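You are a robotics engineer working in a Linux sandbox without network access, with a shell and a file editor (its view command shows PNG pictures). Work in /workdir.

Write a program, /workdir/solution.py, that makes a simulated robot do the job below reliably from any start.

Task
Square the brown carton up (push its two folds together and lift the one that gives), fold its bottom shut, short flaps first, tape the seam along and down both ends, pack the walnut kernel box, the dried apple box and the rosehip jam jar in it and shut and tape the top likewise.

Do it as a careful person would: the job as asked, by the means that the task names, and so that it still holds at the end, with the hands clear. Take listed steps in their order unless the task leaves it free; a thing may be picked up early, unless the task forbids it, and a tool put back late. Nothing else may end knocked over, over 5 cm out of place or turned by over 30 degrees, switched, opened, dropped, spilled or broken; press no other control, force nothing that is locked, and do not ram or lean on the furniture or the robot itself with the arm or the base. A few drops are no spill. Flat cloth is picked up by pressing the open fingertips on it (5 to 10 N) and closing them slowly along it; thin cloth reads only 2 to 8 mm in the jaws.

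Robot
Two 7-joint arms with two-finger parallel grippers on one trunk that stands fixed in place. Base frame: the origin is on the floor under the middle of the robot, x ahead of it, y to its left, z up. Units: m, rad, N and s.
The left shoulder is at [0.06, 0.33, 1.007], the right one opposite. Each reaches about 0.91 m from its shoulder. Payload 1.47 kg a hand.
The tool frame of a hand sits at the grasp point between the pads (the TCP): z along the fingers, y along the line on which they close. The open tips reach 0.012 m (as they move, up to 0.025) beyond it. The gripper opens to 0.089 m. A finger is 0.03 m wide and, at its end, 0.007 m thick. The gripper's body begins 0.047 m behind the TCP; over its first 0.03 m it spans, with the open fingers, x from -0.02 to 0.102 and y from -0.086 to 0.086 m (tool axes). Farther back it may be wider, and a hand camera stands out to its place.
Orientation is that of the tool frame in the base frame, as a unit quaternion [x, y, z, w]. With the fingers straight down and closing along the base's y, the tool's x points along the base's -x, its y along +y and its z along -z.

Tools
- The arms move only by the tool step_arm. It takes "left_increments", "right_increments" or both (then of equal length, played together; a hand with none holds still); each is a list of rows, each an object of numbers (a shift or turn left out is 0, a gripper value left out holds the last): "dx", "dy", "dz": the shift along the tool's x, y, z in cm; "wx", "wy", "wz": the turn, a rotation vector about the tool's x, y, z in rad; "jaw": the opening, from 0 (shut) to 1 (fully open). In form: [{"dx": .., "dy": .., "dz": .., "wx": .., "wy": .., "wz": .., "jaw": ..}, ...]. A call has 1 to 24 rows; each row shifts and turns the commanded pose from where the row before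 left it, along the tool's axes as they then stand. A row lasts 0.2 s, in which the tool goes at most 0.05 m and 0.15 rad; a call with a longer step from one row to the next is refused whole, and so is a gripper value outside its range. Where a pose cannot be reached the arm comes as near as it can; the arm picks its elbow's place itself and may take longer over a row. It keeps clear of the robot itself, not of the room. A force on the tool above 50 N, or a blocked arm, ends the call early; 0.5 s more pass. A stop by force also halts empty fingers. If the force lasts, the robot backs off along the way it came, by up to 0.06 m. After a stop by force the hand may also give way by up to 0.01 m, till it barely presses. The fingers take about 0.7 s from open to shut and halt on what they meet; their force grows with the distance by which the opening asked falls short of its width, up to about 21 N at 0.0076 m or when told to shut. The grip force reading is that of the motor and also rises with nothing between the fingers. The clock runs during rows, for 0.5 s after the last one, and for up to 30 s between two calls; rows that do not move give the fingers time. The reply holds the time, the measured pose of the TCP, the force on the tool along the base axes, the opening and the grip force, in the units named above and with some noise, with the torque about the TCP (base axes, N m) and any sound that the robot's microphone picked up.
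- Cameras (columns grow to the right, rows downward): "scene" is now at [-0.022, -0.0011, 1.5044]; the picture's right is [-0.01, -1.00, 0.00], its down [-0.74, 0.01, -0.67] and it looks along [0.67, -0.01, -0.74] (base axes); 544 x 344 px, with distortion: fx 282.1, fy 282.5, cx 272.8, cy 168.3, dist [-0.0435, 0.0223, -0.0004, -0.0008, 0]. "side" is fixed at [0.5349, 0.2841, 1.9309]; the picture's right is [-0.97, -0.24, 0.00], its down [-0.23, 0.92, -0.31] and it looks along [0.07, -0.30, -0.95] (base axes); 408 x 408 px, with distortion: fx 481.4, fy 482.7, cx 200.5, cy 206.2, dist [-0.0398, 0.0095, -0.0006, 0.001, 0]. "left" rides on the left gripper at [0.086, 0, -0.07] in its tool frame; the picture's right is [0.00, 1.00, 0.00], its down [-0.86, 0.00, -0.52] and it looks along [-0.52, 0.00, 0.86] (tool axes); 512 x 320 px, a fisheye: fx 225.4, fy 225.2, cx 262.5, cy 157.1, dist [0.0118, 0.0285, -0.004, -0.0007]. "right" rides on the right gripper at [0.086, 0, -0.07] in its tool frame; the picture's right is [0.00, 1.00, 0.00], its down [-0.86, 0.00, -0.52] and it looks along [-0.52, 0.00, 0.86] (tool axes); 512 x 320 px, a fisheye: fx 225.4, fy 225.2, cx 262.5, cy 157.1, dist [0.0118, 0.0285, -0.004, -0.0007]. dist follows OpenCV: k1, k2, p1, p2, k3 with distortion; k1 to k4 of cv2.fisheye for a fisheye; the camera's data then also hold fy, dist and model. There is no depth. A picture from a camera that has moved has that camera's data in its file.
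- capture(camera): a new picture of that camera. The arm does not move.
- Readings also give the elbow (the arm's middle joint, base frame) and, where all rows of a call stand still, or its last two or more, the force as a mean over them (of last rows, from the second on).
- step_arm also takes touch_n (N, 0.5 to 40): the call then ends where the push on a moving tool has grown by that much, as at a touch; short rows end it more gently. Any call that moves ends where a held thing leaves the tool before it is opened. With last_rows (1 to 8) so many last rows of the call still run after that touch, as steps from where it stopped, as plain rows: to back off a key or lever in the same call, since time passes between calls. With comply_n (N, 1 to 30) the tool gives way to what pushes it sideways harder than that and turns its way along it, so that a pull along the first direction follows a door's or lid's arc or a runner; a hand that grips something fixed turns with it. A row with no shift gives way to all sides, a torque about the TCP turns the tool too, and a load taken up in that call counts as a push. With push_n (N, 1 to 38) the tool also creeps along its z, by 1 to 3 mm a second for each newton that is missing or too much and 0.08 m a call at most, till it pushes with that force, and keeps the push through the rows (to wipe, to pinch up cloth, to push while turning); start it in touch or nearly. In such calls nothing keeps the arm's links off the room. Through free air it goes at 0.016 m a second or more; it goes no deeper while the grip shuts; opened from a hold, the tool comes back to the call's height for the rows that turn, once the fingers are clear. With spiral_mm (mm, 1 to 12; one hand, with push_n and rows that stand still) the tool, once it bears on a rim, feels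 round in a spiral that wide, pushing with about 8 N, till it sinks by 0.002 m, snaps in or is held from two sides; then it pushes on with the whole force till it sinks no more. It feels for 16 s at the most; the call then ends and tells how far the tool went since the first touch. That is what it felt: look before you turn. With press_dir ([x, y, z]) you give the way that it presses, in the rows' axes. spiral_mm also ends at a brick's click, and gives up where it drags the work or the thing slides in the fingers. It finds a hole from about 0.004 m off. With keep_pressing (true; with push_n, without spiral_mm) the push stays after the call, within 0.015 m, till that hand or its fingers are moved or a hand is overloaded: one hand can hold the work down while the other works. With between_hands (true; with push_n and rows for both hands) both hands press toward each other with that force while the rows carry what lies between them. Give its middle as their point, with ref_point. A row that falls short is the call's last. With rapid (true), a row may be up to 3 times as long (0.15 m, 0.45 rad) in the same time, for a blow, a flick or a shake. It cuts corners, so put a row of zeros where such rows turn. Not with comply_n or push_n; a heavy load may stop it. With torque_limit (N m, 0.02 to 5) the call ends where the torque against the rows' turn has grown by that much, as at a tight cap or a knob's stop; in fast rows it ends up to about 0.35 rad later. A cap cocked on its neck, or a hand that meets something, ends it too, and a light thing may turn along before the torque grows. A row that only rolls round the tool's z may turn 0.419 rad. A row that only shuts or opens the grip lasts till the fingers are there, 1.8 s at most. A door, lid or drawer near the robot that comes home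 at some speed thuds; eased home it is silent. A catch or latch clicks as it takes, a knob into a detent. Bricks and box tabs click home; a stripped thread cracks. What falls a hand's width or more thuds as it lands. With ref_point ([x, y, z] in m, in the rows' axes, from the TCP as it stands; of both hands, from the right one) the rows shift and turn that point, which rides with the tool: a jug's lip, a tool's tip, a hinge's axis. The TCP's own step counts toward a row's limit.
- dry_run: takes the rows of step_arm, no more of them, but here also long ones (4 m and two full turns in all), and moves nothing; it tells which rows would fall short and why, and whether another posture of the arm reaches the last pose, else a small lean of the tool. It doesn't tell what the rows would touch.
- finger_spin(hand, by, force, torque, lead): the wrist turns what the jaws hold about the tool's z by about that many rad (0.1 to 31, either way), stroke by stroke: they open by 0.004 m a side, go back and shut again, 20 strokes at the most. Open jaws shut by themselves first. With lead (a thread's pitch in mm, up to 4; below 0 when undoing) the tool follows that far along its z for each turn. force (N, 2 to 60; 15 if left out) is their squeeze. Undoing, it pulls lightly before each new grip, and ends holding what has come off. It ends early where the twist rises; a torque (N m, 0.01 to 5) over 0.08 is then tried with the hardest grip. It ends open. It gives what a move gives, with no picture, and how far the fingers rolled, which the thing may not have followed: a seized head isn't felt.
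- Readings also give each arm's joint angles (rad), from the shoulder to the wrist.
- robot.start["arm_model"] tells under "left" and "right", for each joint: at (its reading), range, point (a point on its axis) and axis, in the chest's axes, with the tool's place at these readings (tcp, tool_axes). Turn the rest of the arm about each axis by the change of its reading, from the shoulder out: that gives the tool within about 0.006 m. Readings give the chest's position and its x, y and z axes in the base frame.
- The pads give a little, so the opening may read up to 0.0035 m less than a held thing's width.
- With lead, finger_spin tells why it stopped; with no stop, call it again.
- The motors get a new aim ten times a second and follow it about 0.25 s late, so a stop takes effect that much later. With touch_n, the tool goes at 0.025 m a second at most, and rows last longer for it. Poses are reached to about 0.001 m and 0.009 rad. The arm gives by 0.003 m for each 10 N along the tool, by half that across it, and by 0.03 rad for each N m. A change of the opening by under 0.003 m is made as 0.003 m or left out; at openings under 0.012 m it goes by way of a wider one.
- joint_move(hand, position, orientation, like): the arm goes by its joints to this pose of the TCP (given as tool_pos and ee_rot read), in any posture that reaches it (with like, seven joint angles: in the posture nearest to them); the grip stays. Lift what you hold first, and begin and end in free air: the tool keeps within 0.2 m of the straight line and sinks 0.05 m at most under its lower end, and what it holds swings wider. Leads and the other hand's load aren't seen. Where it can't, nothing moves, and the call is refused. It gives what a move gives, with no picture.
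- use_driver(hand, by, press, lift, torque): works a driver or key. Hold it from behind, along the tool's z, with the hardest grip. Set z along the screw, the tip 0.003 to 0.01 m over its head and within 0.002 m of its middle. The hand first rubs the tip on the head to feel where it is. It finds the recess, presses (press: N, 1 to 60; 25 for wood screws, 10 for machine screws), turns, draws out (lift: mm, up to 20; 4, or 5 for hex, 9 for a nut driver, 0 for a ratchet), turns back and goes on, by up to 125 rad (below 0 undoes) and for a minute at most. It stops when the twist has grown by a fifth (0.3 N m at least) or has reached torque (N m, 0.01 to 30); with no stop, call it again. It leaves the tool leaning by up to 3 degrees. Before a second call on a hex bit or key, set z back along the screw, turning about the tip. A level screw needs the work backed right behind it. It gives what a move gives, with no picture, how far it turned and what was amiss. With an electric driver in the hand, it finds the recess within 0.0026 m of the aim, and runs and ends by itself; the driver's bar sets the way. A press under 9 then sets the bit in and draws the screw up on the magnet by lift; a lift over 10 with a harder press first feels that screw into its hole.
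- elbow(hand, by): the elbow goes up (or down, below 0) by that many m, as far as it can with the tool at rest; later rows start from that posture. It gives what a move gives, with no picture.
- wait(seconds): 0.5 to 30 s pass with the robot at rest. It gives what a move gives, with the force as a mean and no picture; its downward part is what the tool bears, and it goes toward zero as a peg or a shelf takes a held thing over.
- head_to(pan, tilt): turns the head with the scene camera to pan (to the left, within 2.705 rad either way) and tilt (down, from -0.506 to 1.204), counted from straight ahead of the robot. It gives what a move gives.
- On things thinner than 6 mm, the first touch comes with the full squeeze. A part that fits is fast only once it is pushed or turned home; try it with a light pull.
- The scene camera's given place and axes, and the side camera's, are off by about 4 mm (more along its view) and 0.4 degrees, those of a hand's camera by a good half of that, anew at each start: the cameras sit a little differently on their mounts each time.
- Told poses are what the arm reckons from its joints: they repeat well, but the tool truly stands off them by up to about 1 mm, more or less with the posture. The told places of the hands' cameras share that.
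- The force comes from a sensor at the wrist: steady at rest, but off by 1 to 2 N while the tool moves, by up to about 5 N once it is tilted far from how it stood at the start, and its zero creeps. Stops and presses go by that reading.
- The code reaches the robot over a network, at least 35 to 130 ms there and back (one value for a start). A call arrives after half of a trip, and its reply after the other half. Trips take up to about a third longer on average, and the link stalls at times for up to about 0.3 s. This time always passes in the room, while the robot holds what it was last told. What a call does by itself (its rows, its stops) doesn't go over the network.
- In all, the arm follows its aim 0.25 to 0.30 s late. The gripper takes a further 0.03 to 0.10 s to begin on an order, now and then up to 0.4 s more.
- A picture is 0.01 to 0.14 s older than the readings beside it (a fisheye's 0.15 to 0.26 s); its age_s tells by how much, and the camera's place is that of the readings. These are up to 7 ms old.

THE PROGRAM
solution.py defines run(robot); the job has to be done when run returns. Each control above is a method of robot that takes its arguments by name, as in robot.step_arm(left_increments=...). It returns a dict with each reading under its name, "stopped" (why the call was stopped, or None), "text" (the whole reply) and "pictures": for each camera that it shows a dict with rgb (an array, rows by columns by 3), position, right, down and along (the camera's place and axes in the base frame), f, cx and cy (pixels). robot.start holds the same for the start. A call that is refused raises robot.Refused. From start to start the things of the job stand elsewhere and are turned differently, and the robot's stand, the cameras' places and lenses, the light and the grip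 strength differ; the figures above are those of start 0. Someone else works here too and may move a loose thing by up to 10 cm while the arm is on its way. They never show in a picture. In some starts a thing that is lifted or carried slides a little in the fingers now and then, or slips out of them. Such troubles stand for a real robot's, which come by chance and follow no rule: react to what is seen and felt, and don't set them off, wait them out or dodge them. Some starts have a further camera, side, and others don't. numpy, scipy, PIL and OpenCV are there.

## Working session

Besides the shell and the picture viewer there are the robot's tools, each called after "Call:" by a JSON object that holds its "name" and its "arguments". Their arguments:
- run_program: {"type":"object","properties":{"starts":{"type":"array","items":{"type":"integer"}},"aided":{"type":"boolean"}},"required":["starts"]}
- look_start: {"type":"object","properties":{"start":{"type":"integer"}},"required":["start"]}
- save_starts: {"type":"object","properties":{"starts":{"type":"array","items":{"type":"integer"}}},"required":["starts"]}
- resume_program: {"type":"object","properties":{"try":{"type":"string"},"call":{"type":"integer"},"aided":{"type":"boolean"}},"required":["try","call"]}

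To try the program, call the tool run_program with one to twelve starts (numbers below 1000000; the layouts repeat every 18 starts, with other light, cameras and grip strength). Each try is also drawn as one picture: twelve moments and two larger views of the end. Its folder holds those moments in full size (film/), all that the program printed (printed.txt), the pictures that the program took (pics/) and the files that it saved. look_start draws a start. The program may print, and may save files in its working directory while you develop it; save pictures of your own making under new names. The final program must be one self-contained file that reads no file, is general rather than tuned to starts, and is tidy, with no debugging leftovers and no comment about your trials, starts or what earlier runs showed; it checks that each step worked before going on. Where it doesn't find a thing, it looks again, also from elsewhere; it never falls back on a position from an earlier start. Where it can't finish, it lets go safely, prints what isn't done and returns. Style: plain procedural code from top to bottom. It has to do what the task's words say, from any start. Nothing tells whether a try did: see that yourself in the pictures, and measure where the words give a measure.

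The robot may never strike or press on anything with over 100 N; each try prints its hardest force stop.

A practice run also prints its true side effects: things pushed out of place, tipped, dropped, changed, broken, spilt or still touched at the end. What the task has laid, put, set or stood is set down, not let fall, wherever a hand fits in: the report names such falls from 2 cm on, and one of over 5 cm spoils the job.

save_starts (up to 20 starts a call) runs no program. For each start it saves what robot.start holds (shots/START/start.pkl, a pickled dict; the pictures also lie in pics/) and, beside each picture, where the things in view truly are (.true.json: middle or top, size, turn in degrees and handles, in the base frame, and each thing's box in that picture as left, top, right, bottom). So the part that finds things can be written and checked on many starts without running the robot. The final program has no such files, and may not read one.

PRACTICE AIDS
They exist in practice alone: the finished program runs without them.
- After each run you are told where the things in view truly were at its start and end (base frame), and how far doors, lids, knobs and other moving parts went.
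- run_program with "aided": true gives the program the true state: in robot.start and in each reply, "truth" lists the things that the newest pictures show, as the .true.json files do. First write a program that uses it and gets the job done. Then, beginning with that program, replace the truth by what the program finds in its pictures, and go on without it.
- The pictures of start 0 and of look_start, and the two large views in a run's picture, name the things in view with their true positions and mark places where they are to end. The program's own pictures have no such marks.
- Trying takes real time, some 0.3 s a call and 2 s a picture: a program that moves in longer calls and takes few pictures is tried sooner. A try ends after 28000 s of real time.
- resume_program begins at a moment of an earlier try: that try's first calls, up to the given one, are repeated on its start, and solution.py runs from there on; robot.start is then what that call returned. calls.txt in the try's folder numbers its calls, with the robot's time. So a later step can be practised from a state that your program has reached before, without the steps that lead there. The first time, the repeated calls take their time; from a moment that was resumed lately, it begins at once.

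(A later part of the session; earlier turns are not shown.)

```bash
cd /workdir && wc -l src/*.py && cat src/a_core.py
```

```text
  461 src/a_core.py
  370 src/b_see.py
  726 src/c_job.py
   72 src/dbg.py
  124 src/fake.py
   13 src/t.py
 1766 total
"""Makes up a flat carton, tapes its bottom, packs three goods in it and tapes its top.

A pose is a pair (position, rotation matrix) in the base frame. The carton's axes are
ex (across the seam, away from the robot) and ey (along the seam, to the left).
"""
import re

import cv2
import numpy as np
from scipy.spatial.transform import Rotation

X, Y, Z = np.eye(3)
HANDS = ('left', 'right')
TIP = np.array([0, 0, 0.025])           # end of the shut fingers, in the tool's axes
CAMERA = np.array([0.086, 0, -0.07])     # the hand camera, in the tool's axes
FULL_JAW = 0.0887
ARM_LENGTH = 0.635                      # from the shoulder to the wrist, nearly stretched

TABLE = 0.74
LENGTH, WIDTH, HEIGHT, FLAP = 0.2, 0.143, 0.096, 0.07
WALL_SPAN = 0.14                        # a short wall, from crease to crease
BOTTOM_UP, UPRIGHT = 0.167, 0.098       # height of the upper creases over the table
FLOOR = 0.008                           # height of the inner bottom over the table
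BOARD = TABLE + 0.009
SPOT, SPOT_HEADING = np.array([0.61, -0.2, TABLE]), 54     # where both arms can work on the standing carton
GUN_SPOT = np.array([0.66, -0.52, TABLE])     # where the tape gun is set right in the fingers
CARTON, GUN = 'carton', 'tape gun'
GOODS = {'walnut kernel box': (0.085, 0.052, 0.040),
         'dried apple box': (0.095, 0.055, 0.036),
         'rosehip jam jar': (0.052, 0.052, 0.064)}
PINCH, PACKING_SLIDE = 0.015, 0.065
SPLAY_MOST, SPLAY, SPLAY_REST = -108, -82, -57      # the near top flap: overbent, held open, let go
GUN_TILT = 12                           # the fingers lean toward the tape gun's head by this angle
ROLLER = np.array([0.186, 0.034, 0.003])    # the gun's roller from the grasp point: ahead, to the right, down
HUB = np.array([0.082, -0.028, -0.023])     # the top of the roll's hub, likewise
ROLLER_RADIUS, HUB_RADIUS = 0.012, 0.037
COLOURS = {'red': (0.85, 0.26, 0.25, 0.13), 'green': (-0.14, 0.52, 0.14, 0.17),     # log(R/G), log(G/B) and their spreads
           'gold': (0.24, 0.9, 0.14, 0.22), 'jam': (0.68, 0.42, 0.18, 0.16),
           'blue': (-0.3, -0.3, 0.22, 0.18), 'orange': (0.53, 0.95, 0.14, 0.25)}

link = {}       # the robot and what it told last
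aim = {}        # the commanded pose of each hand
arms = {}       # the joints of each arm
laden = {}      # what each hand holds
seen = {}       # the place and heading in which each thing was seen last
borrowed = {}   # the grasp in which the tape gun was taken, until it is laid back


class GiveUp(Exception):
    """A step of the job cannot be done."""


# ---------------------------------------------------------------- geometry

def vec(*values):
    return np.array(values, float)


def unit(v):
    return np.asarray(v, float) / np.linalg.norm(v)


def sin(degrees):
    return np.sin(np.radians(degrees))


def cos(degrees):
    return np.cos(np.radians(degrees))


def turn(axis, degrees):
    return cv2.Rodrigues(np.asarray(axis, float) * np.radians(degrees))[0]


def turn_vector(rotation):
    return Rotation.from_matrix(rotation).as_rotvec()


def heading_of(v):
    return float(np.degrees(np.arctan2(v[1], v[0])))


def wrap(degrees, period=360):
    return (degrees + period / 2) % period - period / 2


def pointing(heading, down=0):
    return vec(cos(heading) * cos(down), sin(heading) * cos(down), -sin(down))


def axes(heading):
    return pointing(heading), pointing(heading + 90)


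def tool(fingers, camera):
    """The orientation with the fingers along one direction and the camera toward another."""
    z = unit(fingers)
    y = unit(np.cross(z, camera))
    return np.column_stack([np.cross(y, z), y, z])


def placed(point, rotation, spot=TIP):
    """The pose that brings a spot of the tool to a point."""
    return point - rotation @ spot, rotation


def tip_on(point, normal, rotation):
    """The pose in which the shut fingertips touch a face at a point."""
    half = 0.015 * abs(normal @ rotation[:, 0]) + 0.006 * abs(normal @ rotation[:, 1])
    return placed(point + half * normal, rotation)


def shifted(pose, by):
    return pose[0] + by, pose[1]


def backed(pose, by):
    return pose[0] - by * pose[1][:, 2], pose[1]


def tip_reach(width):
    """How far the fingertips reach beyond the grasp point at an opening."""
    return float(np.interp(width, [0, 0.02, 0.04, 0.06, 0.075, FULL_JAW],
                           [0.025, 0.0245, 0.023, 0.02, 0.0165, 0.012]))


def between(a, b, part):
    swing = Rotation.from_rotvec(turn_vector(a[1].T @ b[1]) * part).as_matrix()
    return a[0] + (b[0] - a[0]) * part, a[1] @ swing


def steps_needed(a, b, step, swing):
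    return max(1, int(np.ceil(max(np.linalg.norm(b[0] - a[0]) / step,
                                  np.linalg.norm(turn_vector(a[1].T @ b[1])) / swing))))


# ---------------------------------------------------------------- the arms

def read_arms(start):
    chest = np.array(start['chest position'])
    for hand, model in start['arm_model'].items():
        arms[hand] = dict(at=np.array(model['at']), limits=np.array(model['range']),
                          points=np.array(model['point']) + chest,
                          axes=np.array([unit(a) for a in model['axis']]),
                          tcp=np.array(model['tcp']) + chest,
                          rotation=Rotation.from_matrix(np.array(model['tool_axes']).T).as_matrix())


def forward(hand, joints):
    """The tool's pose and the joints' points and axes at these joint angles."""
    arm = arms[hand]
    rotation, shift = np.eye(3), np.zeros(3)
    points, directions = np.zeros((7, 3)), np.zeros((7, 3))
    for i in range(7):
        points[i], directions[i] = rotation @ arm['points'][i] + shift, rotation @ arm['axes'][i]
        swing = cv2.Rodrigues(directions[i] * (joints[i] - arm['at'][i]))[0]
        rotation, shift = swing @ rotation, swing @ (shift - points[i]) + points[i]
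    return (rotation @ arm['tcp'] + shift, rotation @ arm['rotation']), points, directions


def elbow_axes(hand, points):
    """Up and outward, seen across the line from the shoulder to the wrist."""
    line = unit(points[5] - points[1])
    up = unit(Z - line * line[2])
    return up, np.cross(up, line) * (1 if hand == 'left' else -1)


def solve(hand, target, joints, rounds=15, elbow=None):
    """The joint angles nearest to the given ones that reach a pose, and by how much they miss it.

    With elbow, the elbow also leans outward by that many degrees.
    """
    for _ in range(rounds):
        (position, rotation), points, directions = forward(hand, joints)
        error = np.r_[target[0] - position, 0.3 * turn_vector(target[1] @ rotation.T)]
        jacobian = np.vstack([np.cross(directions, position - points).T, 0.3 * directions.T])
        if elbow is not None:
            up, outward = elbow_axes(hand, points)
            across = outward * cos(elbow) - up * sin(elbow)
            error = np.r_[error, (points[1] - points[3]) @ across]
            jacobian = np.vstack([jacobian, np.r_[np.cross(directions[:3], points[3] - points[:3]) @ across, np.zeros(4)]])
        miss = np.linalg.norm(error)
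        if miss < 2e-4:
            break
        change = jacobian.T @ np.linalg.solve(jacobian @ jacobian.T + (1e-5 + 0.02 * miss) * np.eye(len(error)), error)
        joints = joints + change * min(1, 0.4 / np.abs(change).max())
    return joints, miss


def postures(hand, pose):
    """Joint angles for a pose, with the elbow more or less outward and the wrist bent either way."""
    reach = backed(pose, 0.29)[0] - arms[hand]['points'][1]
    inward = np.radians(heading_of(reach)) * (-1 if hand == 'left' else 1)
    for elbow in (10, 25, 42, 60):
        joints, miss = solve(hand, pose, vec(inward - 0.6, 0.6, 0.8, 1.7, -0.5, 1, 0), 60, elbow)
        flipped, flipped_miss = solve(hand, pose, joints * vec(1, 1, 1, 1, 1, -1, 1) + np.pi * vec(0, 0, 0, 0, 1, 0, 1), 60, elbow)
        for found, error in ((joints, miss), (flipped, flipped_miss)):
            if error < 1e-3:
                yield wrap(found, 2 * np.pi)


def ease(hand, joints, path):
    """How far, at the worst, the arm stays from its limits, its dead points and the table along a path."""
    low, high = arms[hand]['limits'].T
    worst = []
    for last, target in zip(path[:1] + path, path):
        count = steps_needed(last, target, 0.04, 0.2)
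        for i in range(count):
            joints, miss = solve(hand, between(last, target, (i + 1) / count), joints)
            if miss > 1e-3:
                return -1
            points = forward(hand, joints)[1]
            up, outward = elbow_axes(hand, points)
            lean = np.arctan2((points[3] - points[1]) @ outward, (points[3] - points[1]) @ up)
            worst.append(min((joints - low).min(), (high - joints).min(), joints[3] - 0.5, lean + 0.35, 1.75 - lean,
                             0.15 + abs(joints[1]), 0.15 + abs(joints[5]),
                             10 * max(0.45 - points[5, 0], points[5, 2] - TABLE - 0.125)))
    return min(worst) + 0.1 * np.mean(worst)


# ---------------------------------------------------------------- moving

def call(name, **arguments):
    reply = getattr(link['robot'], name)(**arguments)
    if name != 'capture':
        link['reply'] = reply
    return reply


def reading(hand, name):
    return link['reply'][hand + '_' + name]


def pose_of(hand):
    return np.array(reading(hand, 'tool_pos')), Rotation.from_quat(reading(hand, 'ee_rot')).as_matrix()


def force_on(hand):
    return np.array(reading(hand, 'wrist_force'))


def tip_of(hand):
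    position, rotation = pose_of(hand)
    return position + rotation @ TIP


def rows_to(hand, poses, jaw):
    """The rows that take a hand's commanded pose through these poses."""
    rows = []
    for target in poses:
        position, rotation = aim[hand]
        values = np.r_[100 * rotation.T @ (target[0] - position), turn_vector(rotation.T @ target[1])]
        rows.append(dict(zip(('dx', 'dy', 'dz', 'wx', 'wy', 'wz'), np.round(values, 6).tolist())))
        if jaw is not None:
            rows[-1]['jaw'] = min(1.0, float(jaw) / FULL_JAW)
        aim[hand] = target
    return rows


def trouble_of(stop):
    """Words for a stop. If a thing slipped from a hand, notes that it has to be looked for below that hand."""
    for hand, name in list(laden.items()):
        if 'left the tool' in stop and (hand + ' hand' in stop or len(laden) == 1):
            place, heading = seen[name]
            seen[name] = np.r_[aim[hand][0][:2], place[2]], heading
            del laden[hand]
            return 'the %s slipped from the fingers' % name
    return 'the arms were stopped: ' + stop


def move(left=None, right=None, step=0.04, swing=0.13, rest=0, left_jaw=None, right_jaw=None, touch=None):
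    """Takes each hand through its poses, in step with the other. True if a touch ended it."""
    paths = {hand: path if isinstance(path, list) else [path]
             for hand, path in zip(HANDS, (left, right)) if path is not None}
    jaws = dict(left=left_jaw, right=right_jaw)
    for hand in HANDS:
        if jaws[hand]:
            laden.pop(hand, None)
    poses, last = {hand: [] for hand in paths}, dict(aim)
    for i in range(max(len(path) for path in paths.values())):
        targets = {hand: path[min(i, len(path) - 1)] for hand, path in paths.items()}
        count = max(steps_needed(last[hand], targets[hand], step, swing) for hand in paths)
        for hand in paths:
            poses[hand] += [between(last[hand], targets[hand], (j + 1) / count) for j in range(count)]
        last = targets
    for hand in paths:
        poses[hand] += [last[hand]] * rest
    for first in range(0, len(poses[hand]), 24):
        arguments = {hand + '_increments': rows_to(hand, poses[hand][first:first + 24], jaws[hand]) for hand in paths}
        reply = call('step_arm', **arguments, **({} if touch is None else {'touch_n': touch}))
        stop, wanted = reply['stopped'], dict(aim)
        if stop:
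            aim.update({hand: pose_of(hand) for hand in HANDS})
            if touch is not None and 'as was asked' in stop:
                return True
            if 'left the tool' not in stop or any(hand + ' hand' in stop for hand in laden):
                raise GiveUp(trouble_of(stop))
            done = first + int(re.search(r'\d+', stop)[0]) - 1
            remaining = [poses[hand][done:] if hand in paths else wanted[hand] for hand in HANDS]
            return move(*remaining, step, swing, 0, left_jaw, right_jaw, touch)
        for hand in paths:
            if hand + ' hand out of reach' in reply['text']:
                aim[hand] = pose_of(hand)
                if np.linalg.norm(wanted[hand][0] - aim[hand][0]) > 0.015:
                    raise GiveUp('the %s hand cannot reach its place' % hand)
    return False


def go(hand, path, jaw=None, **options):
    return move(**{hand: path, hand + '_jaw': jaw}, **options)


def shift(hand, by, **options):
    return go(hand, shifted(aim[hand], by), **options)


def grip(hand, opening):
    """Sets the jaws, waits for them and tells their opening."""
    go(hand, aim[hand], jaw=opening, rest=5)
    return reading(hand, 'width')


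def take(hand, name, least, most):
    """Shuts the jaws on a thing, and checks by their opening that they have it."""
    if not least < grip(hand, 0) < most:
        raise GiveUp('the %s hand missed the %s' % (hand, name))
    laden[hand] = name


def feel(hand, by, force=2.0):
    """Moves slowly until the hand touches something. True if it did. The other hand keeps its push."""
    other = HANDS[hand == 'left']
    pushing_toward = aim[other]
    touched = shift(hand, by, step=0.003, touch=force)
    if np.linalg.norm(pushing_toward[0] - aim[other][0]) > 0.002:
        go(other, pushing_toward, step=0.005)
    return touched


def steady_force(hand):
    go(hand, aim[hand], rest=3)
    return force_on(hand)


def press(hand, direction, force, zero, depth=0.03):
    """Leans along a direction until the hand pushes with this force. True if it does."""
    gone = 0
    for _ in range(8):
        missing = force + (force_on(hand) - zero) @ direction
        if abs(missing) < 1.5:
            return True
        more = float(np.clip(0.0007 * missing, -0.008, min(0.008, depth - gone)))
        gone += more
        shift(hand, more * direction, step=0.004, rest=3)
    return False


def lowest(hand, joints):
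    """The height of the lowest part of the hand, or of the tape gun in it."""
    position, rotation = forward(hand, joints)[0]
    spots = [2 * TIP, 1.2 * CAMERA, vec(0, 0.08, -0.06), vec(0, -0.08, -0.06)]
    if hand == 'right' and hand in laden:
        spots += [turn(Y, -tilt) @ (1.1 * ROLLER) for tilt in (GUN_TILT, 45)]
    return position[2] + min(rotation[2] @ spot for spot in spots)


def swing_to(hand, goal):
    """Takes the arm through free air to these joint angles. Where the hand would dip on the way, the shoulder lifts it."""
    for _ in range(3):
        start = np.array(reading(hand, 'joint angles'))

        def way(part, lift):
            return start + (goal - start) * part - lift * sin(180 * part) * np.eye(7)[1]

        floor = min(lowest(hand, start), lowest(hand, goal), 1.0) - 0.01
        lift = max(np.arange(0, 1.1, 0.1), key=lambda lift: min(
            [floor] + [lowest(hand, way(part, lift)) for part in np.linspace(0.1, 0.9, 9)]))
        count = int(max(np.abs(goal - start).max(), 4 * lift) / 0.6) + 1
        for joints in (way((i + 1) / count, lift) for i in range(count)):
            pose = forward(hand, joints)[0]
            try:
                reply = call('joint_move', hand=hand, position=pose[0].tolist(), like=joints.tolist(),
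                             orientation=Rotation.from_matrix(pose[1]).as_quat().tolist())
            except link['robot'].Refused as refusal:
                note('refused', hand, joints, refusal)
                go(hand, pose)
                continue
            aim[hand] = pose
            if reply['stopped']:
                aim.update({hand: pose_of(hand) for hand in HANDS})
                raise GiveUp(trouble_of(reply['stopped']))
        if np.abs(goal - reading(hand, 'joint angles')).max() < 0.25:
            return
    raise GiveUp('the %s arm did not get into its posture' % hand)


def plan(hand, paths):
    """The ease of the easiest of these paths, its number and the best posture to begin it in."""
    choices = [(ease(hand, joints, path), i, joints) for i, path in enumerate(paths) for joints in postures(hand, path[0])]
    return max(choices, key=lambda choice: choice[0], default=(-1, 0, None))


def enter(hand, *paths):
    """Swings the arm to the start of the easiest of these paths, in the best posture for it. Tells which."""
    score, i, joints = plan(hand, paths)
    if score < 0.06 or link.get("verbose"): note('enter', hand, i, score, joints)
    if score < 0:
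        raise GiveUp('the %s hand cannot reach its work' % hand)
    swing_to(hand, joints)
    return i


def rise(hand, height=1.08):
    """Lifts the hand, and draws it in as far as the arm's length asks."""
    lift = max(0, height - aim[hand][0][2]) * Z
    points = forward(hand, reading(hand, 'joint angles'))[1]
    wrist = points[5] + lift - points[1]
    excess = np.linalg.norm(wrist[:2]) - np.sqrt(ARM_LENGTH ** 2 - wrist[2] ** 2)
    shift(hand, lift - max(0, excess) * pointing(heading_of(wrist)))


def park(hand):
    """Lifts the hand clear and swings it out of the head camera's view."""
    rise(hand)
    swing_to(hand, vec(-1.3, 0.25, 0.8, 1.7, -0.2, 1.5, -0.4))


def withdraw(hand):
    """Lifts the hand clear. It lets go of what it holds, but for the tape gun."""
    if laden.get(hand) == GUN:
        return rise(hand, 1.2)
    if hand in laden:
        grip(hand, min(FULL_JAW, reading(hand, 'width') + 0.02))
    if aim[hand][0][2] < 1.0:
        go(hand, backed(aim[hand], 0.05), step=0.02)
        rise(hand, 1.04)


def attempt(hands, step, *arguments):
    """Does a step. If it goes wrong, takes these hands clear and begins it anew."""
    for tries_left in (3, 2, 1, 0):
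        try:
            return step(*arguments)
        except GiveUp as trouble:
            if not tries_left:
                raise
            print('Trying again, because %s.' % trouble)
            for hand in hands:
                withdraw(hand)


def view_from(hand, point, distance=0.31):
    """Brings the hand's camera to a clear view of a point."""
    outward = heading_of(point - arms[hand]['points'][1])
    for lean in (15, 30, 45):
        views = [[placed(point - distance * pointing(heading, 105 - lean),
                         tool(pointing(heading, 90 - lean), pointing(heading)), CAMERA)]
                 for heading in outward + vec(0, -25, 25)]
        if plan(hand, views)[0] > 0.3:
            break
    enter(hand, *views)
```

```bash
cd /workdir && cat src/b_see.py
```

```text
# ---------------------------------------------------------------- pictures

def project(picture, points):
    """The pixels at which points show."""
    x, y, z = [(points - picture['position']) @ picture[axis] for axis in ('right', 'down', 'along')]
    k = picture['dist']
    if picture['model'] == 'fisheye':
        across = np.hypot(x, y) + 1e-9
        angle = np.arctan2(across, z)
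        scale = angle * np.polyval([k[3], k[2], k[1], k[0], 1], angle ** 2) / across
    else:
        z = np.maximum(z, 1e-3)
        scale = np.polyval([k[1], k[0], 1], (x * x + y * y) / (z * z)) / z
    return np.stack([picture['cx'] + picture['f'] * x * scale, picture['cy'] + picture['fy'] * y * scale], -1)


def edge_maps(log):
    """For each of twelve directions, how clearly a step of colour or a thin line runs that way through each pixel.

    Card and wood differ mostly in tint, so that counts most.
    """
    colours = log @ np.array([[2, 2, 2], [-17, 30, -13], [5, 0, -5]], np.float32).T
    columns, rows = np.meshgrid(np.arange(-9, 10), np.arange(-9, 10))
    maps = []
    for angle in range(0, 180, 15):
        along, across = columns * cos(angle) + rows * sin(angle), (rows * cos(angle) - columns * sin(angle)) / 1.5
        bell = np.exp(-(along / 4) ** 2 / 2 - across ** 2 / 2)
        step, line = across * bell, (across ** 2 - np.average(across ** 2, weights=bell)) * bell
        maps.append(np.sqrt(sum((cv2.filter2D(colours, -1, 2 * kernel / np.abs(kernel).sum()) ** 2).sum(-1)
                                for kernel in (step, 1.3 * line))))
    maps = np.dstack(maps)
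    nearby = cv2.blur(cv2.dilate(maps.max(-1), np.ones((7, 7))), (7, 7))
    return (maps - maps.mean(-1, keepdims=True)) / (0.6 + 0.6 * nearby[..., None])


def clear_view(picture, pose, width):
    """Which pixels of a hand's camera are not taken up by its fingers, its body or the lens's rim."""
    clear = np.zeros(picture['rgb'].shape[:2], np.uint8)
    cv2.circle(clear, (round(picture['cx']), round(picture['cy'])), round(1.1 * picture['f']), 1, -1)
    end = tip_reach(width)
    for side in (1, -1):
        for near, far, inner, outer, half in ((end - 0.04, end, width / 2, width / 2 + 0.011, 0.015),
                                              (-0.045, end - 0.04, width / 2, 0.03 + 0.5 * width, 0.018),
                                              (-0.07, -0.047, 0, 0.05 + 0.42 * width, 0.022)):
            corners = vec(*[(x, side * y, z) for x in (-half, half) for y in (inner, outer) for z in (near, far)])
            pixels = project(picture, pose[0] + corners @ pose[1].T)
            cv2.fillConvexPoly(clear, cv2.convexHull(np.round(pixels).astype(np.int32)), 0)
    return cv2.erode(clear, np.ones((9, 9))).astype(np.float32)


def prepared(picture, clear):
    """Adds the picture's edges and, for each of the known colours, how well each pixel matches it."""
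    rgb = picture['rgb'].astype(np.float32)
    log = np.log(rgb + 0.05 * np.median(rgb) + 1)
    hue = cv2.GaussianBlur(log[..., :2] - log[..., 1:], (0, 0), 0.7)
    paint = np.dstack([np.exp(-(((hue - colour[:2]) / colour[2:]) ** 2).sum(-1) / 2) for colour in COLOURS.values()])
    clear = clear[..., None]
    return dict(picture, clear=clear, edges=edge_maps(log) * clear, paint=paint.astype(np.float32) * clear)


def look(*cameras):
    """Fresh pictures from these cameras."""
    hands = {camera: aim[camera] for camera in cameras if camera in HANDS}
    if hands:
        move(**hands, rest=1)
    pictures = []
    for camera in cameras:
        picture = call('capture', camera=camera)['pictures'][camera]
        pictures.append(prepared(picture, clear_view(picture, pose_of(camera), reading(camera, 'width'))
                                 if camera in HANDS else np.ones(picture['rgb'].shape[:2], np.float32)))
    return pictures


def sample(maps, pixels, layers):
    """The values of a stack of maps at pixels, each from its own layer; 0 outside the picture."""
    height, width, depth = maps.shape
    corner = np.floor(pixels).astype(int)
    part = pixels - corner
    within = (corner >= 0).all(-1) & (corner < (width - 1, height - 1)).all(-1)
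    index = np.where(within, (corner[..., 1] * width + corner[..., 0]) * depth + layers, 0)
    upper, lower = [maps.take(index + row) * (1 - part[..., 0]) + maps.take(index + row + depth) * part[..., 0]
                    for row in (0, width * depth)]
    return within * (upper * (1 - part[..., 1]) + lower * part[..., 1])


# ---------------------------------------------------------------- shapes

def pieces(start, end):
    count = max(1, round(np.linalg.norm(end - start) / 0.012))
    points = np.linspace(start, end, count + 1)
    return list(zip(points[:-1], points[1:]))


def ring(middle, radius, count):
    around = np.linspace(0, 360, count + 1)
    return middle + radius * np.stack([cos(around), sin(around), 0 * around], -1)


def circle(middle, radius, count=24):
    points = ring(middle, radius, count)
    return list(zip(points[:-1], points[1:]))


def outline(panel):
    corner, a, b = panel
    return pieces(corner, corner + a) + pieces(corner + b, corner + a + b) \
        + pieces(corner, corner + b) + pieces(corner + a, corner + a + b)


def block(low, high):
    """The top and the four sides of a block, each as a corner and two sides."""
    x, y, z = np.diag(high - low)
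    return [(low + z, x, y), (low, x, z), (low + y, x, z), (low, y, z), (low + x, y, z)]


def shape(panels, lines, spots=(), unlike=()):
    """A thing in its own frame: panels that hide what is behind them, short pieces of its edges,
    spots that have a colour and spots beside it that have not."""
    return dict(panels=np.reshape(panels, (-1, 3, 3)), lines=np.reshape(lines, (-1, 2, 3)),
                spots=np.reshape([spot[0] for spot in [*spots, *unlike]], (-1, 3)),
                colours=np.array([list(COLOURS).index(spot[1]) for spot in [*spots, *unlike]], int),
                signs=np.r_[np.ones(len(spots)), -np.ones(len(unlike))])


def carton_panels(angle, upper, lower):
    """The walls and flaps of the upright carton, from the middle of its walls.

    The angle is that between two walls; upper holds the inward angles of the near, far, left and right flap.
    """
    span = WALL_SPAN * (X * sin(angle) - Y * cos(angle)) + 0.005 * X
    near_right = -span / 2 - (LENGTH + 0.002) / 2 * Y - HEIGHT / 2 * Z
    length = (LENGTH + 0.002) * Y
    walls = [(near_right, length), (near_right + span + length, -length), (near_right + length, span), (near_right + span, -span)]
    panels = []
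    for i, ((corner, side), bend) in enumerate(zip(walls, upper)):
        inward, gap, inset = np.cross(unit(side), Z), 0.003 * unit(side), 0.004 * Z * (i > 1)
        panels += [(corner + inset, side, HEIGHT * Z - 2 * inset),
                   (corner + HEIGHT * Z - inset + gap, side - 2 * gap, FLAP * (Z * cos(bend) + inward * sin(bend)))]
        if lower:
            panels.append((corner + inset + gap, side - 2 * gap, -FLAP * Z))
    return np.array(panels)


def edges_of(panels):
    return [piece for panel in panels for piece in outline(panel)]


def standing_shape(height, flaps=(0, 0, 0, 0)):
    """The carton on the table with its upper creases at this height. What lies deep inside is too dark to count."""
    panels = carton_panels(87, flaps, height > HEIGHT + FLAP / 2)
    panels[:, 0] += (height - HEIGHT / 2) * Z
    dark = vec(0.004 - WIDTH / 2, 0.002 - LENGTH / 2, height - 0.012), (WIDTH - 0.008) * X, (LENGTH - 0.004) * Y
    return shape([*panels, dark], edges_of(panels))


def lying_shape(angle):
    """The carton lying on a long wall, from the middle of that wall."""
    panels = carton_panels(angle, (0, 0, 0, 0), True) @ turn(Y, -90).T
    panels[:, 0] += (WALL_SPAN * (Z * sin(angle) - Y * cos(angle)) + 0.009 * Z) / 2
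    return shape(panels, edges_of(panels))


def good_shape(name):
    length, width, height = GOODS[name]
    if length == width:
        lid = [(point, 'gold') for radius in (0.009, 0.02) for point in ring(height * Z, radius, 8)[1:]]
        jam = [(point, 'jam') for point in ring(0.03 * Z, width / 2, 8)[1:]]
        return shape(block(vec(-0.017, -0.017, 0), vec(0.017, 0.017, height - 0.002)), circle((height - 0.001) * Z, 0.025), lid + jam,
                     [(point, 'gold') for point in ring(0.055 * Z, 0.042, 18)[1:]])
    colour = 'green' if 'walnut' in name else 'red'
    panels = block(vec(-length / 2, -width / 2, 0), vec(length / 2, width / 2, height))
    rim = [(vec(x * (length / 2 - 0.004), y * (width / 2 - 0.004), height), colour)
           for x in (-1, -0.5, 0, 0.5, 1) for y in (-1, 0, 1) if abs(x) == 1 or y]
    return shape(panels, edges_of(panels),
                 rim + [(corner + i * a + j * b, colour) for corner, a, b in panels[1:] for i in (0.15, 0.85) for j in (0.15, 0.85)])


def gun_shape():
    """The tape gun as it lies, from its grasp point."""
    hub, handle = HUB * (1, -1, -1), block(vec(-0.105, -0.011, -0.016), vec(0.021, 0.011, 0.012))[0]
    return shape([], circle(hub, HUB_RADIUS) + circle(hub, 0.054) + outline(handle),
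                 [(point, 'blue') for point in ring(hub, 0.026, 8)[1:]] + [(point, 'orange') for point in ring(hub, 0.046, 8)[1:]]
                 + [(vec(x, 0, 0.012), 'blue') for x in np.linspace(-0.095, 0.01, 12)])


# ---------------------------------------------------------------- finding things

def unhidden(points, panels, eye):
    """Which points no panel hides from an eye."""
    clear = np.ones(len(points), bool)
    for corner, a, b in panels:
        basis = np.linalg.inv(np.column_stack([a, b, unit(np.cross(a, b))]))
        origin, ends = basis @ (eye - corner), (points - corner) @ basis.T
        through = (origin[2] * ends[:, 2] < 0) & (np.abs(ends[:, 2]) > 0.001)
        hits = origin + (ends - origin) * (origin[2] / (origin[2] - ends[:, 2] + 1e-12))[:, None]
        clear &= ~(through & (hits[:, :2] > 0).all(1) & (hits[:, :2] < 1).all(1))
    return clear


def search(score, start, spans, steps, rounds):
    """The values near start with the best score, from ever finer grids round the best ones so far.

    The score is asked for many rows of values at once, and for the number of the round.
    """
    def grid(spans, steps):
        ranges = [np.arange(-round(span / step), round(span / step) + 1) * step for span, step in zip(spans, steps)]
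        return np.stack(np.meshgrid(*ranges), -1).reshape(-1, len(start))

    steps = np.array(steps, float)
    rows = start + grid(spans, steps)
    for level in range(rounds):
        scores = np.concatenate([score(rows[i:i + 1000], level) for i in range(0, len(rows), 1000)])
        best = rows[np.argsort(-scores)[:60 // (level + 1)]]
        steps = steps / 2
        rows = np.unique((best[:, None] + grid(np.minimum(spans, steps), steps)).reshape(-1, len(start)).round(6), axis=0)
    return best[0]


def drawn(picture, lines):
    """The middles of short lines in a picture, and the numbers of their directions."""
    ends = project(picture, lines)
    way = ends[..., 1, :] - ends[..., 0, :]
    return ends.mean(-2), np.round(np.arctan2(way[..., 1], way[..., 0]) / np.radians(15)).astype(int) % 12


def visible_parts(thing, picture, pose):
    """The pieces of edge that a picture would show of a thing in a pose, none twice, and its spots, their colours and weights."""
    eye = pose[1].T @ (picture['position'] - pose[0])
    lines = thing['lines'][unhidden(thing['lines'].mean(1), thing['panels'], eye)]
    middles, directions = drawn(picture, pose[0] + lines @ pose[1].T)
    same = (np.linalg.norm(middles[:, None] - middles, axis=-1) < picture['f'] / 70) & (np.abs(wrap(directions[:, None] - directions, 12)) < 2)
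    kept = []
    for i in range(len(lines)):
        if not same[i, kept].any():
            kept.append(i)
    shown = unhidden(thing['spots'], thing['panels'], eye)
    signs = thing['signs'][shown]
    return lines[kept], thing['spots'][shown], thing['colours'][shown], signs / max(1, (signs > 0).sum())


def agreement(thing, pictures, poses, guess, step):
    """A function that tells how well the pictures show a thing, for rows of values that poses turns into its poses."""
    pose = [part[0] for part in poses(np.array([guess]))]
    parts = [visible_parts(thing, picture, pose) for picture in pictures]
    blurred = {}

    def score(rows, level):
        positions, rotations = poses(rows)
        total = 0
        for i, (picture, (lines, spots, colours, weights)) in enumerate(zip(pictures, parts)):
            if (i, level) not in blurred:
                distance = np.linalg.norm(pose[0] + lines.mean(1) @ pose[1].T - picture['position'], axis=1).mean()
                spread = max(0.3, 0.5 * step * picture['f'] / distance / 2 ** level)
                edges, paint = [cv2.GaussianBlur(picture[key], (0, 0), spread) for key in ('edges', 'paint')]
                blurred[i, level] = edges * np.hypot(1, spread / 2), paint
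            edges, paint = blurred[i, level]
            ends, dots = [positions[:, None] + points.reshape(-1, 3) @ rotations.transpose(0, 2, 1) for points in (lines, spots)]
            total = total + sample(edges, *drawn(picture, ends.reshape(len(rows), -1, 2, 3))).sum(1) \
                + len(lines) * sample(paint, project(picture, dots), colours) @ weights
        return total

    return score


def quality(thing, pictures, pose):
    """How clearly the pictures show a thing in a pose: its edges count up to about 0.7, its colours up to 1."""
    edges, paint = np.zeros(2), np.zeros(2)
    for picture in pictures:
        lines, spots, colours, weights = visible_parts(thing, picture, pose)
        middles, directions = drawn(picture, pose[0] + lines @ pose[1].T)
        dots = project(picture, pose[0] + spots @ pose[1].T)
        edges += sample(picture['edges'], middles, directions).sum(), sample(picture['clear'], middles, 0).sum()
        paint += sample(picture['paint'], dots, colours) @ weights, sample(picture['clear'], dots, 0) @ (weights * (weights > 0))
    return edges[0] / max(edges[1], 0.1 * len(thing['lines']), 15) + paint[0] / max(paint[1], 0.5)


def fit(thing, pictures, place, heading, reach, swing):
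    """The place and heading near these at which a thing fits the pictures best, and how well it fits there."""
    def poses(rows):
        rotations = Rotation.from_rotvec(np.outer(rows[:, 2], Z), degrees=True).as_matrix()
        return np.c_[rows[:, :2], np.full(len(rows), place[2])], rotations

    size = np.linalg.norm(thing['lines'][..., :2], axis=-1).mean()

    def refined(start, reach, swing, step):
        score = agreement(thing, pictures, poses, start, step)
        return search(score, start, (*np.broadcast_to(reach, 2), swing), (step, step, np.degrees(step / size)), 4)

    fits = []
    for scope in ((0.024, min(swing, 10), 0.008), (reach, swing, 0.012))[:1 + (np.max(reach) > 0.03)]:
        x, y, angle = refined(refined(vec(place[0], place[1], heading), *scope), 0.008, min(swing, 0.4 / size), 0.004)
        fits.append((vec(x, y, place[2]), angle, quality(thing, pictures, (vec(x, y, place[2]), turn(Z, angle)))))
    return fits[-1] if fits[-1][2] > 1.1 * fits[0][2] else fits[0]


def sight(name, thing, pictures, reach=0.12, swing=30):
    """Looks for a thing round where it was seen last. True if it shows; its place is then noted."""
    place, heading, clarity = fit(thing, pictures, *seen[name], reach, swing * (name != 'rosehip jam jar'))
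    if clarity > (0.48 if name != CARTON else 0.15 if pictures[0]['model'] == 'fisheye' else 0.2):
        seen[name] = place, heading
        return True
    return False


def find(name, thing, hand):
    """Looks at a thing with a hand's camera. If it does not show, searches with the head's camera and looks from elsewhere."""
    top = np.r_[thing['lines'].mean((0, 1))[:2], thing['lines'][..., 2].max()]
    for aside in (0, 0, 0.12, -0.12):
        view_from(hand, seen[name][0] + turn(Z, seen[name][1]) @ top + aside * Y, 0.36 if top[2] < 0.02 else 0.3)
        if sight(name, thing, look(hand), 0.12 + abs(aside), 40):
            return seen[name]
        park(hand)
        sight(name, thing, look('scene'), 0.3, {CARTON: 45, GUN: 180}.get(name, 90))
    raise GiveUp('the %s was not found' % name)


def confirm(name, thing, *cameras):
    """Looks again from close by, and tells the thing's place if it is still where the hand is heading."""
    place, heading = seen[name]
    if not sight(name, thing, look(*cameras)) or np.linalg.norm(seen[name][0] - place) > 0.018 or abs(seen[name][1] - heading) > 7:
        raise GiveUp('the %s is no longer where it was' % name)
    return seen[name]


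def survey():
    """Takes the arms out of the way and looks over the table for everything."""
    for hand in HANDS:
        park(hand)
    call('head_to', pan=-0.2, tilt=0.85)
    pictures = look('scene')
    seen.update({CARTON: (vec(0.68, -0.2, TABLE), 0), GUN: (vec(0.68, -0.52, TABLE + 0.032), 0)})
    sight(CARTON, lying_shape(2), pictures, (0.15, 0.25), 40)
    sight(GUN, gun_shape(), pictures, (0.17, 0.25), 60)
    for name in GOODS:
        seen[name] = vec(0.73, 0.15, BOARD), 0
        if not sight(name, good_shape(name), pictures, (0.23, 0.3), 90):
            find(name, good_shape(name), 'left')
            park('left')


def taped(picture, points, across):
    """Whether tape, which is much more orange than the card beside it, lies over all these points."""
    log = np.log(cv2.blur(picture['rgb'].astype(np.float32), (3, 3)) + 3)
    on, beside = [sample(log[..., :1] - log[..., 2:], project(picture, points + side * across[None, None] * vec(1, -1)[:, None, None]), 0)
                  for side in (0.01, 0.05)]
    quiet('tape', on.min(0) - beside.mean(0))
    return (on.min(0) - beside.mean(0)).min() > 0.2


def gun_in_hand():
    """By its hub: the tilt of the fingers against the gun, and how far the gun has slid ahead in them."""
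    pictures = look('right')
    position, rotation = pose_of('right')

    def poses(rows):
        tilted = rotation @ Rotation.from_rotvec(np.outer(-rows[:, 2], Y), degrees=True).as_matrix()
        return position + tilted[:, :, 0] * rows[:, :1] + tilted[:, :, 1] * rows[:, 1:2], tilted

    hub = shape([], circle(HUB, HUB_RADIUS, 60), [(point, colour) for radius, colour in ((0.031, 'blue'), (0.045, 'orange'))
                                                  for point in ring(HUB, radius, 12)[1:]],
                [(point, 'blue') for point in ring(HUB, 0.045, 24)[1:]])
    start = vec(0, 0, 20)
    best = search(agreement(hub, pictures, poses, start, 0.002), start, (0.02, 0.006, 36), (0.002, 0.002, 1.5), 4)
    clarity = quality(hub, pictures, [part[0] for part in poses(best[None])])
    quiet('in hand', best, clarity)
    if clarity < 0.5:
        raise GiveUp('the tape gun is not in the hand')
    return vec(best[2], best[0])
```

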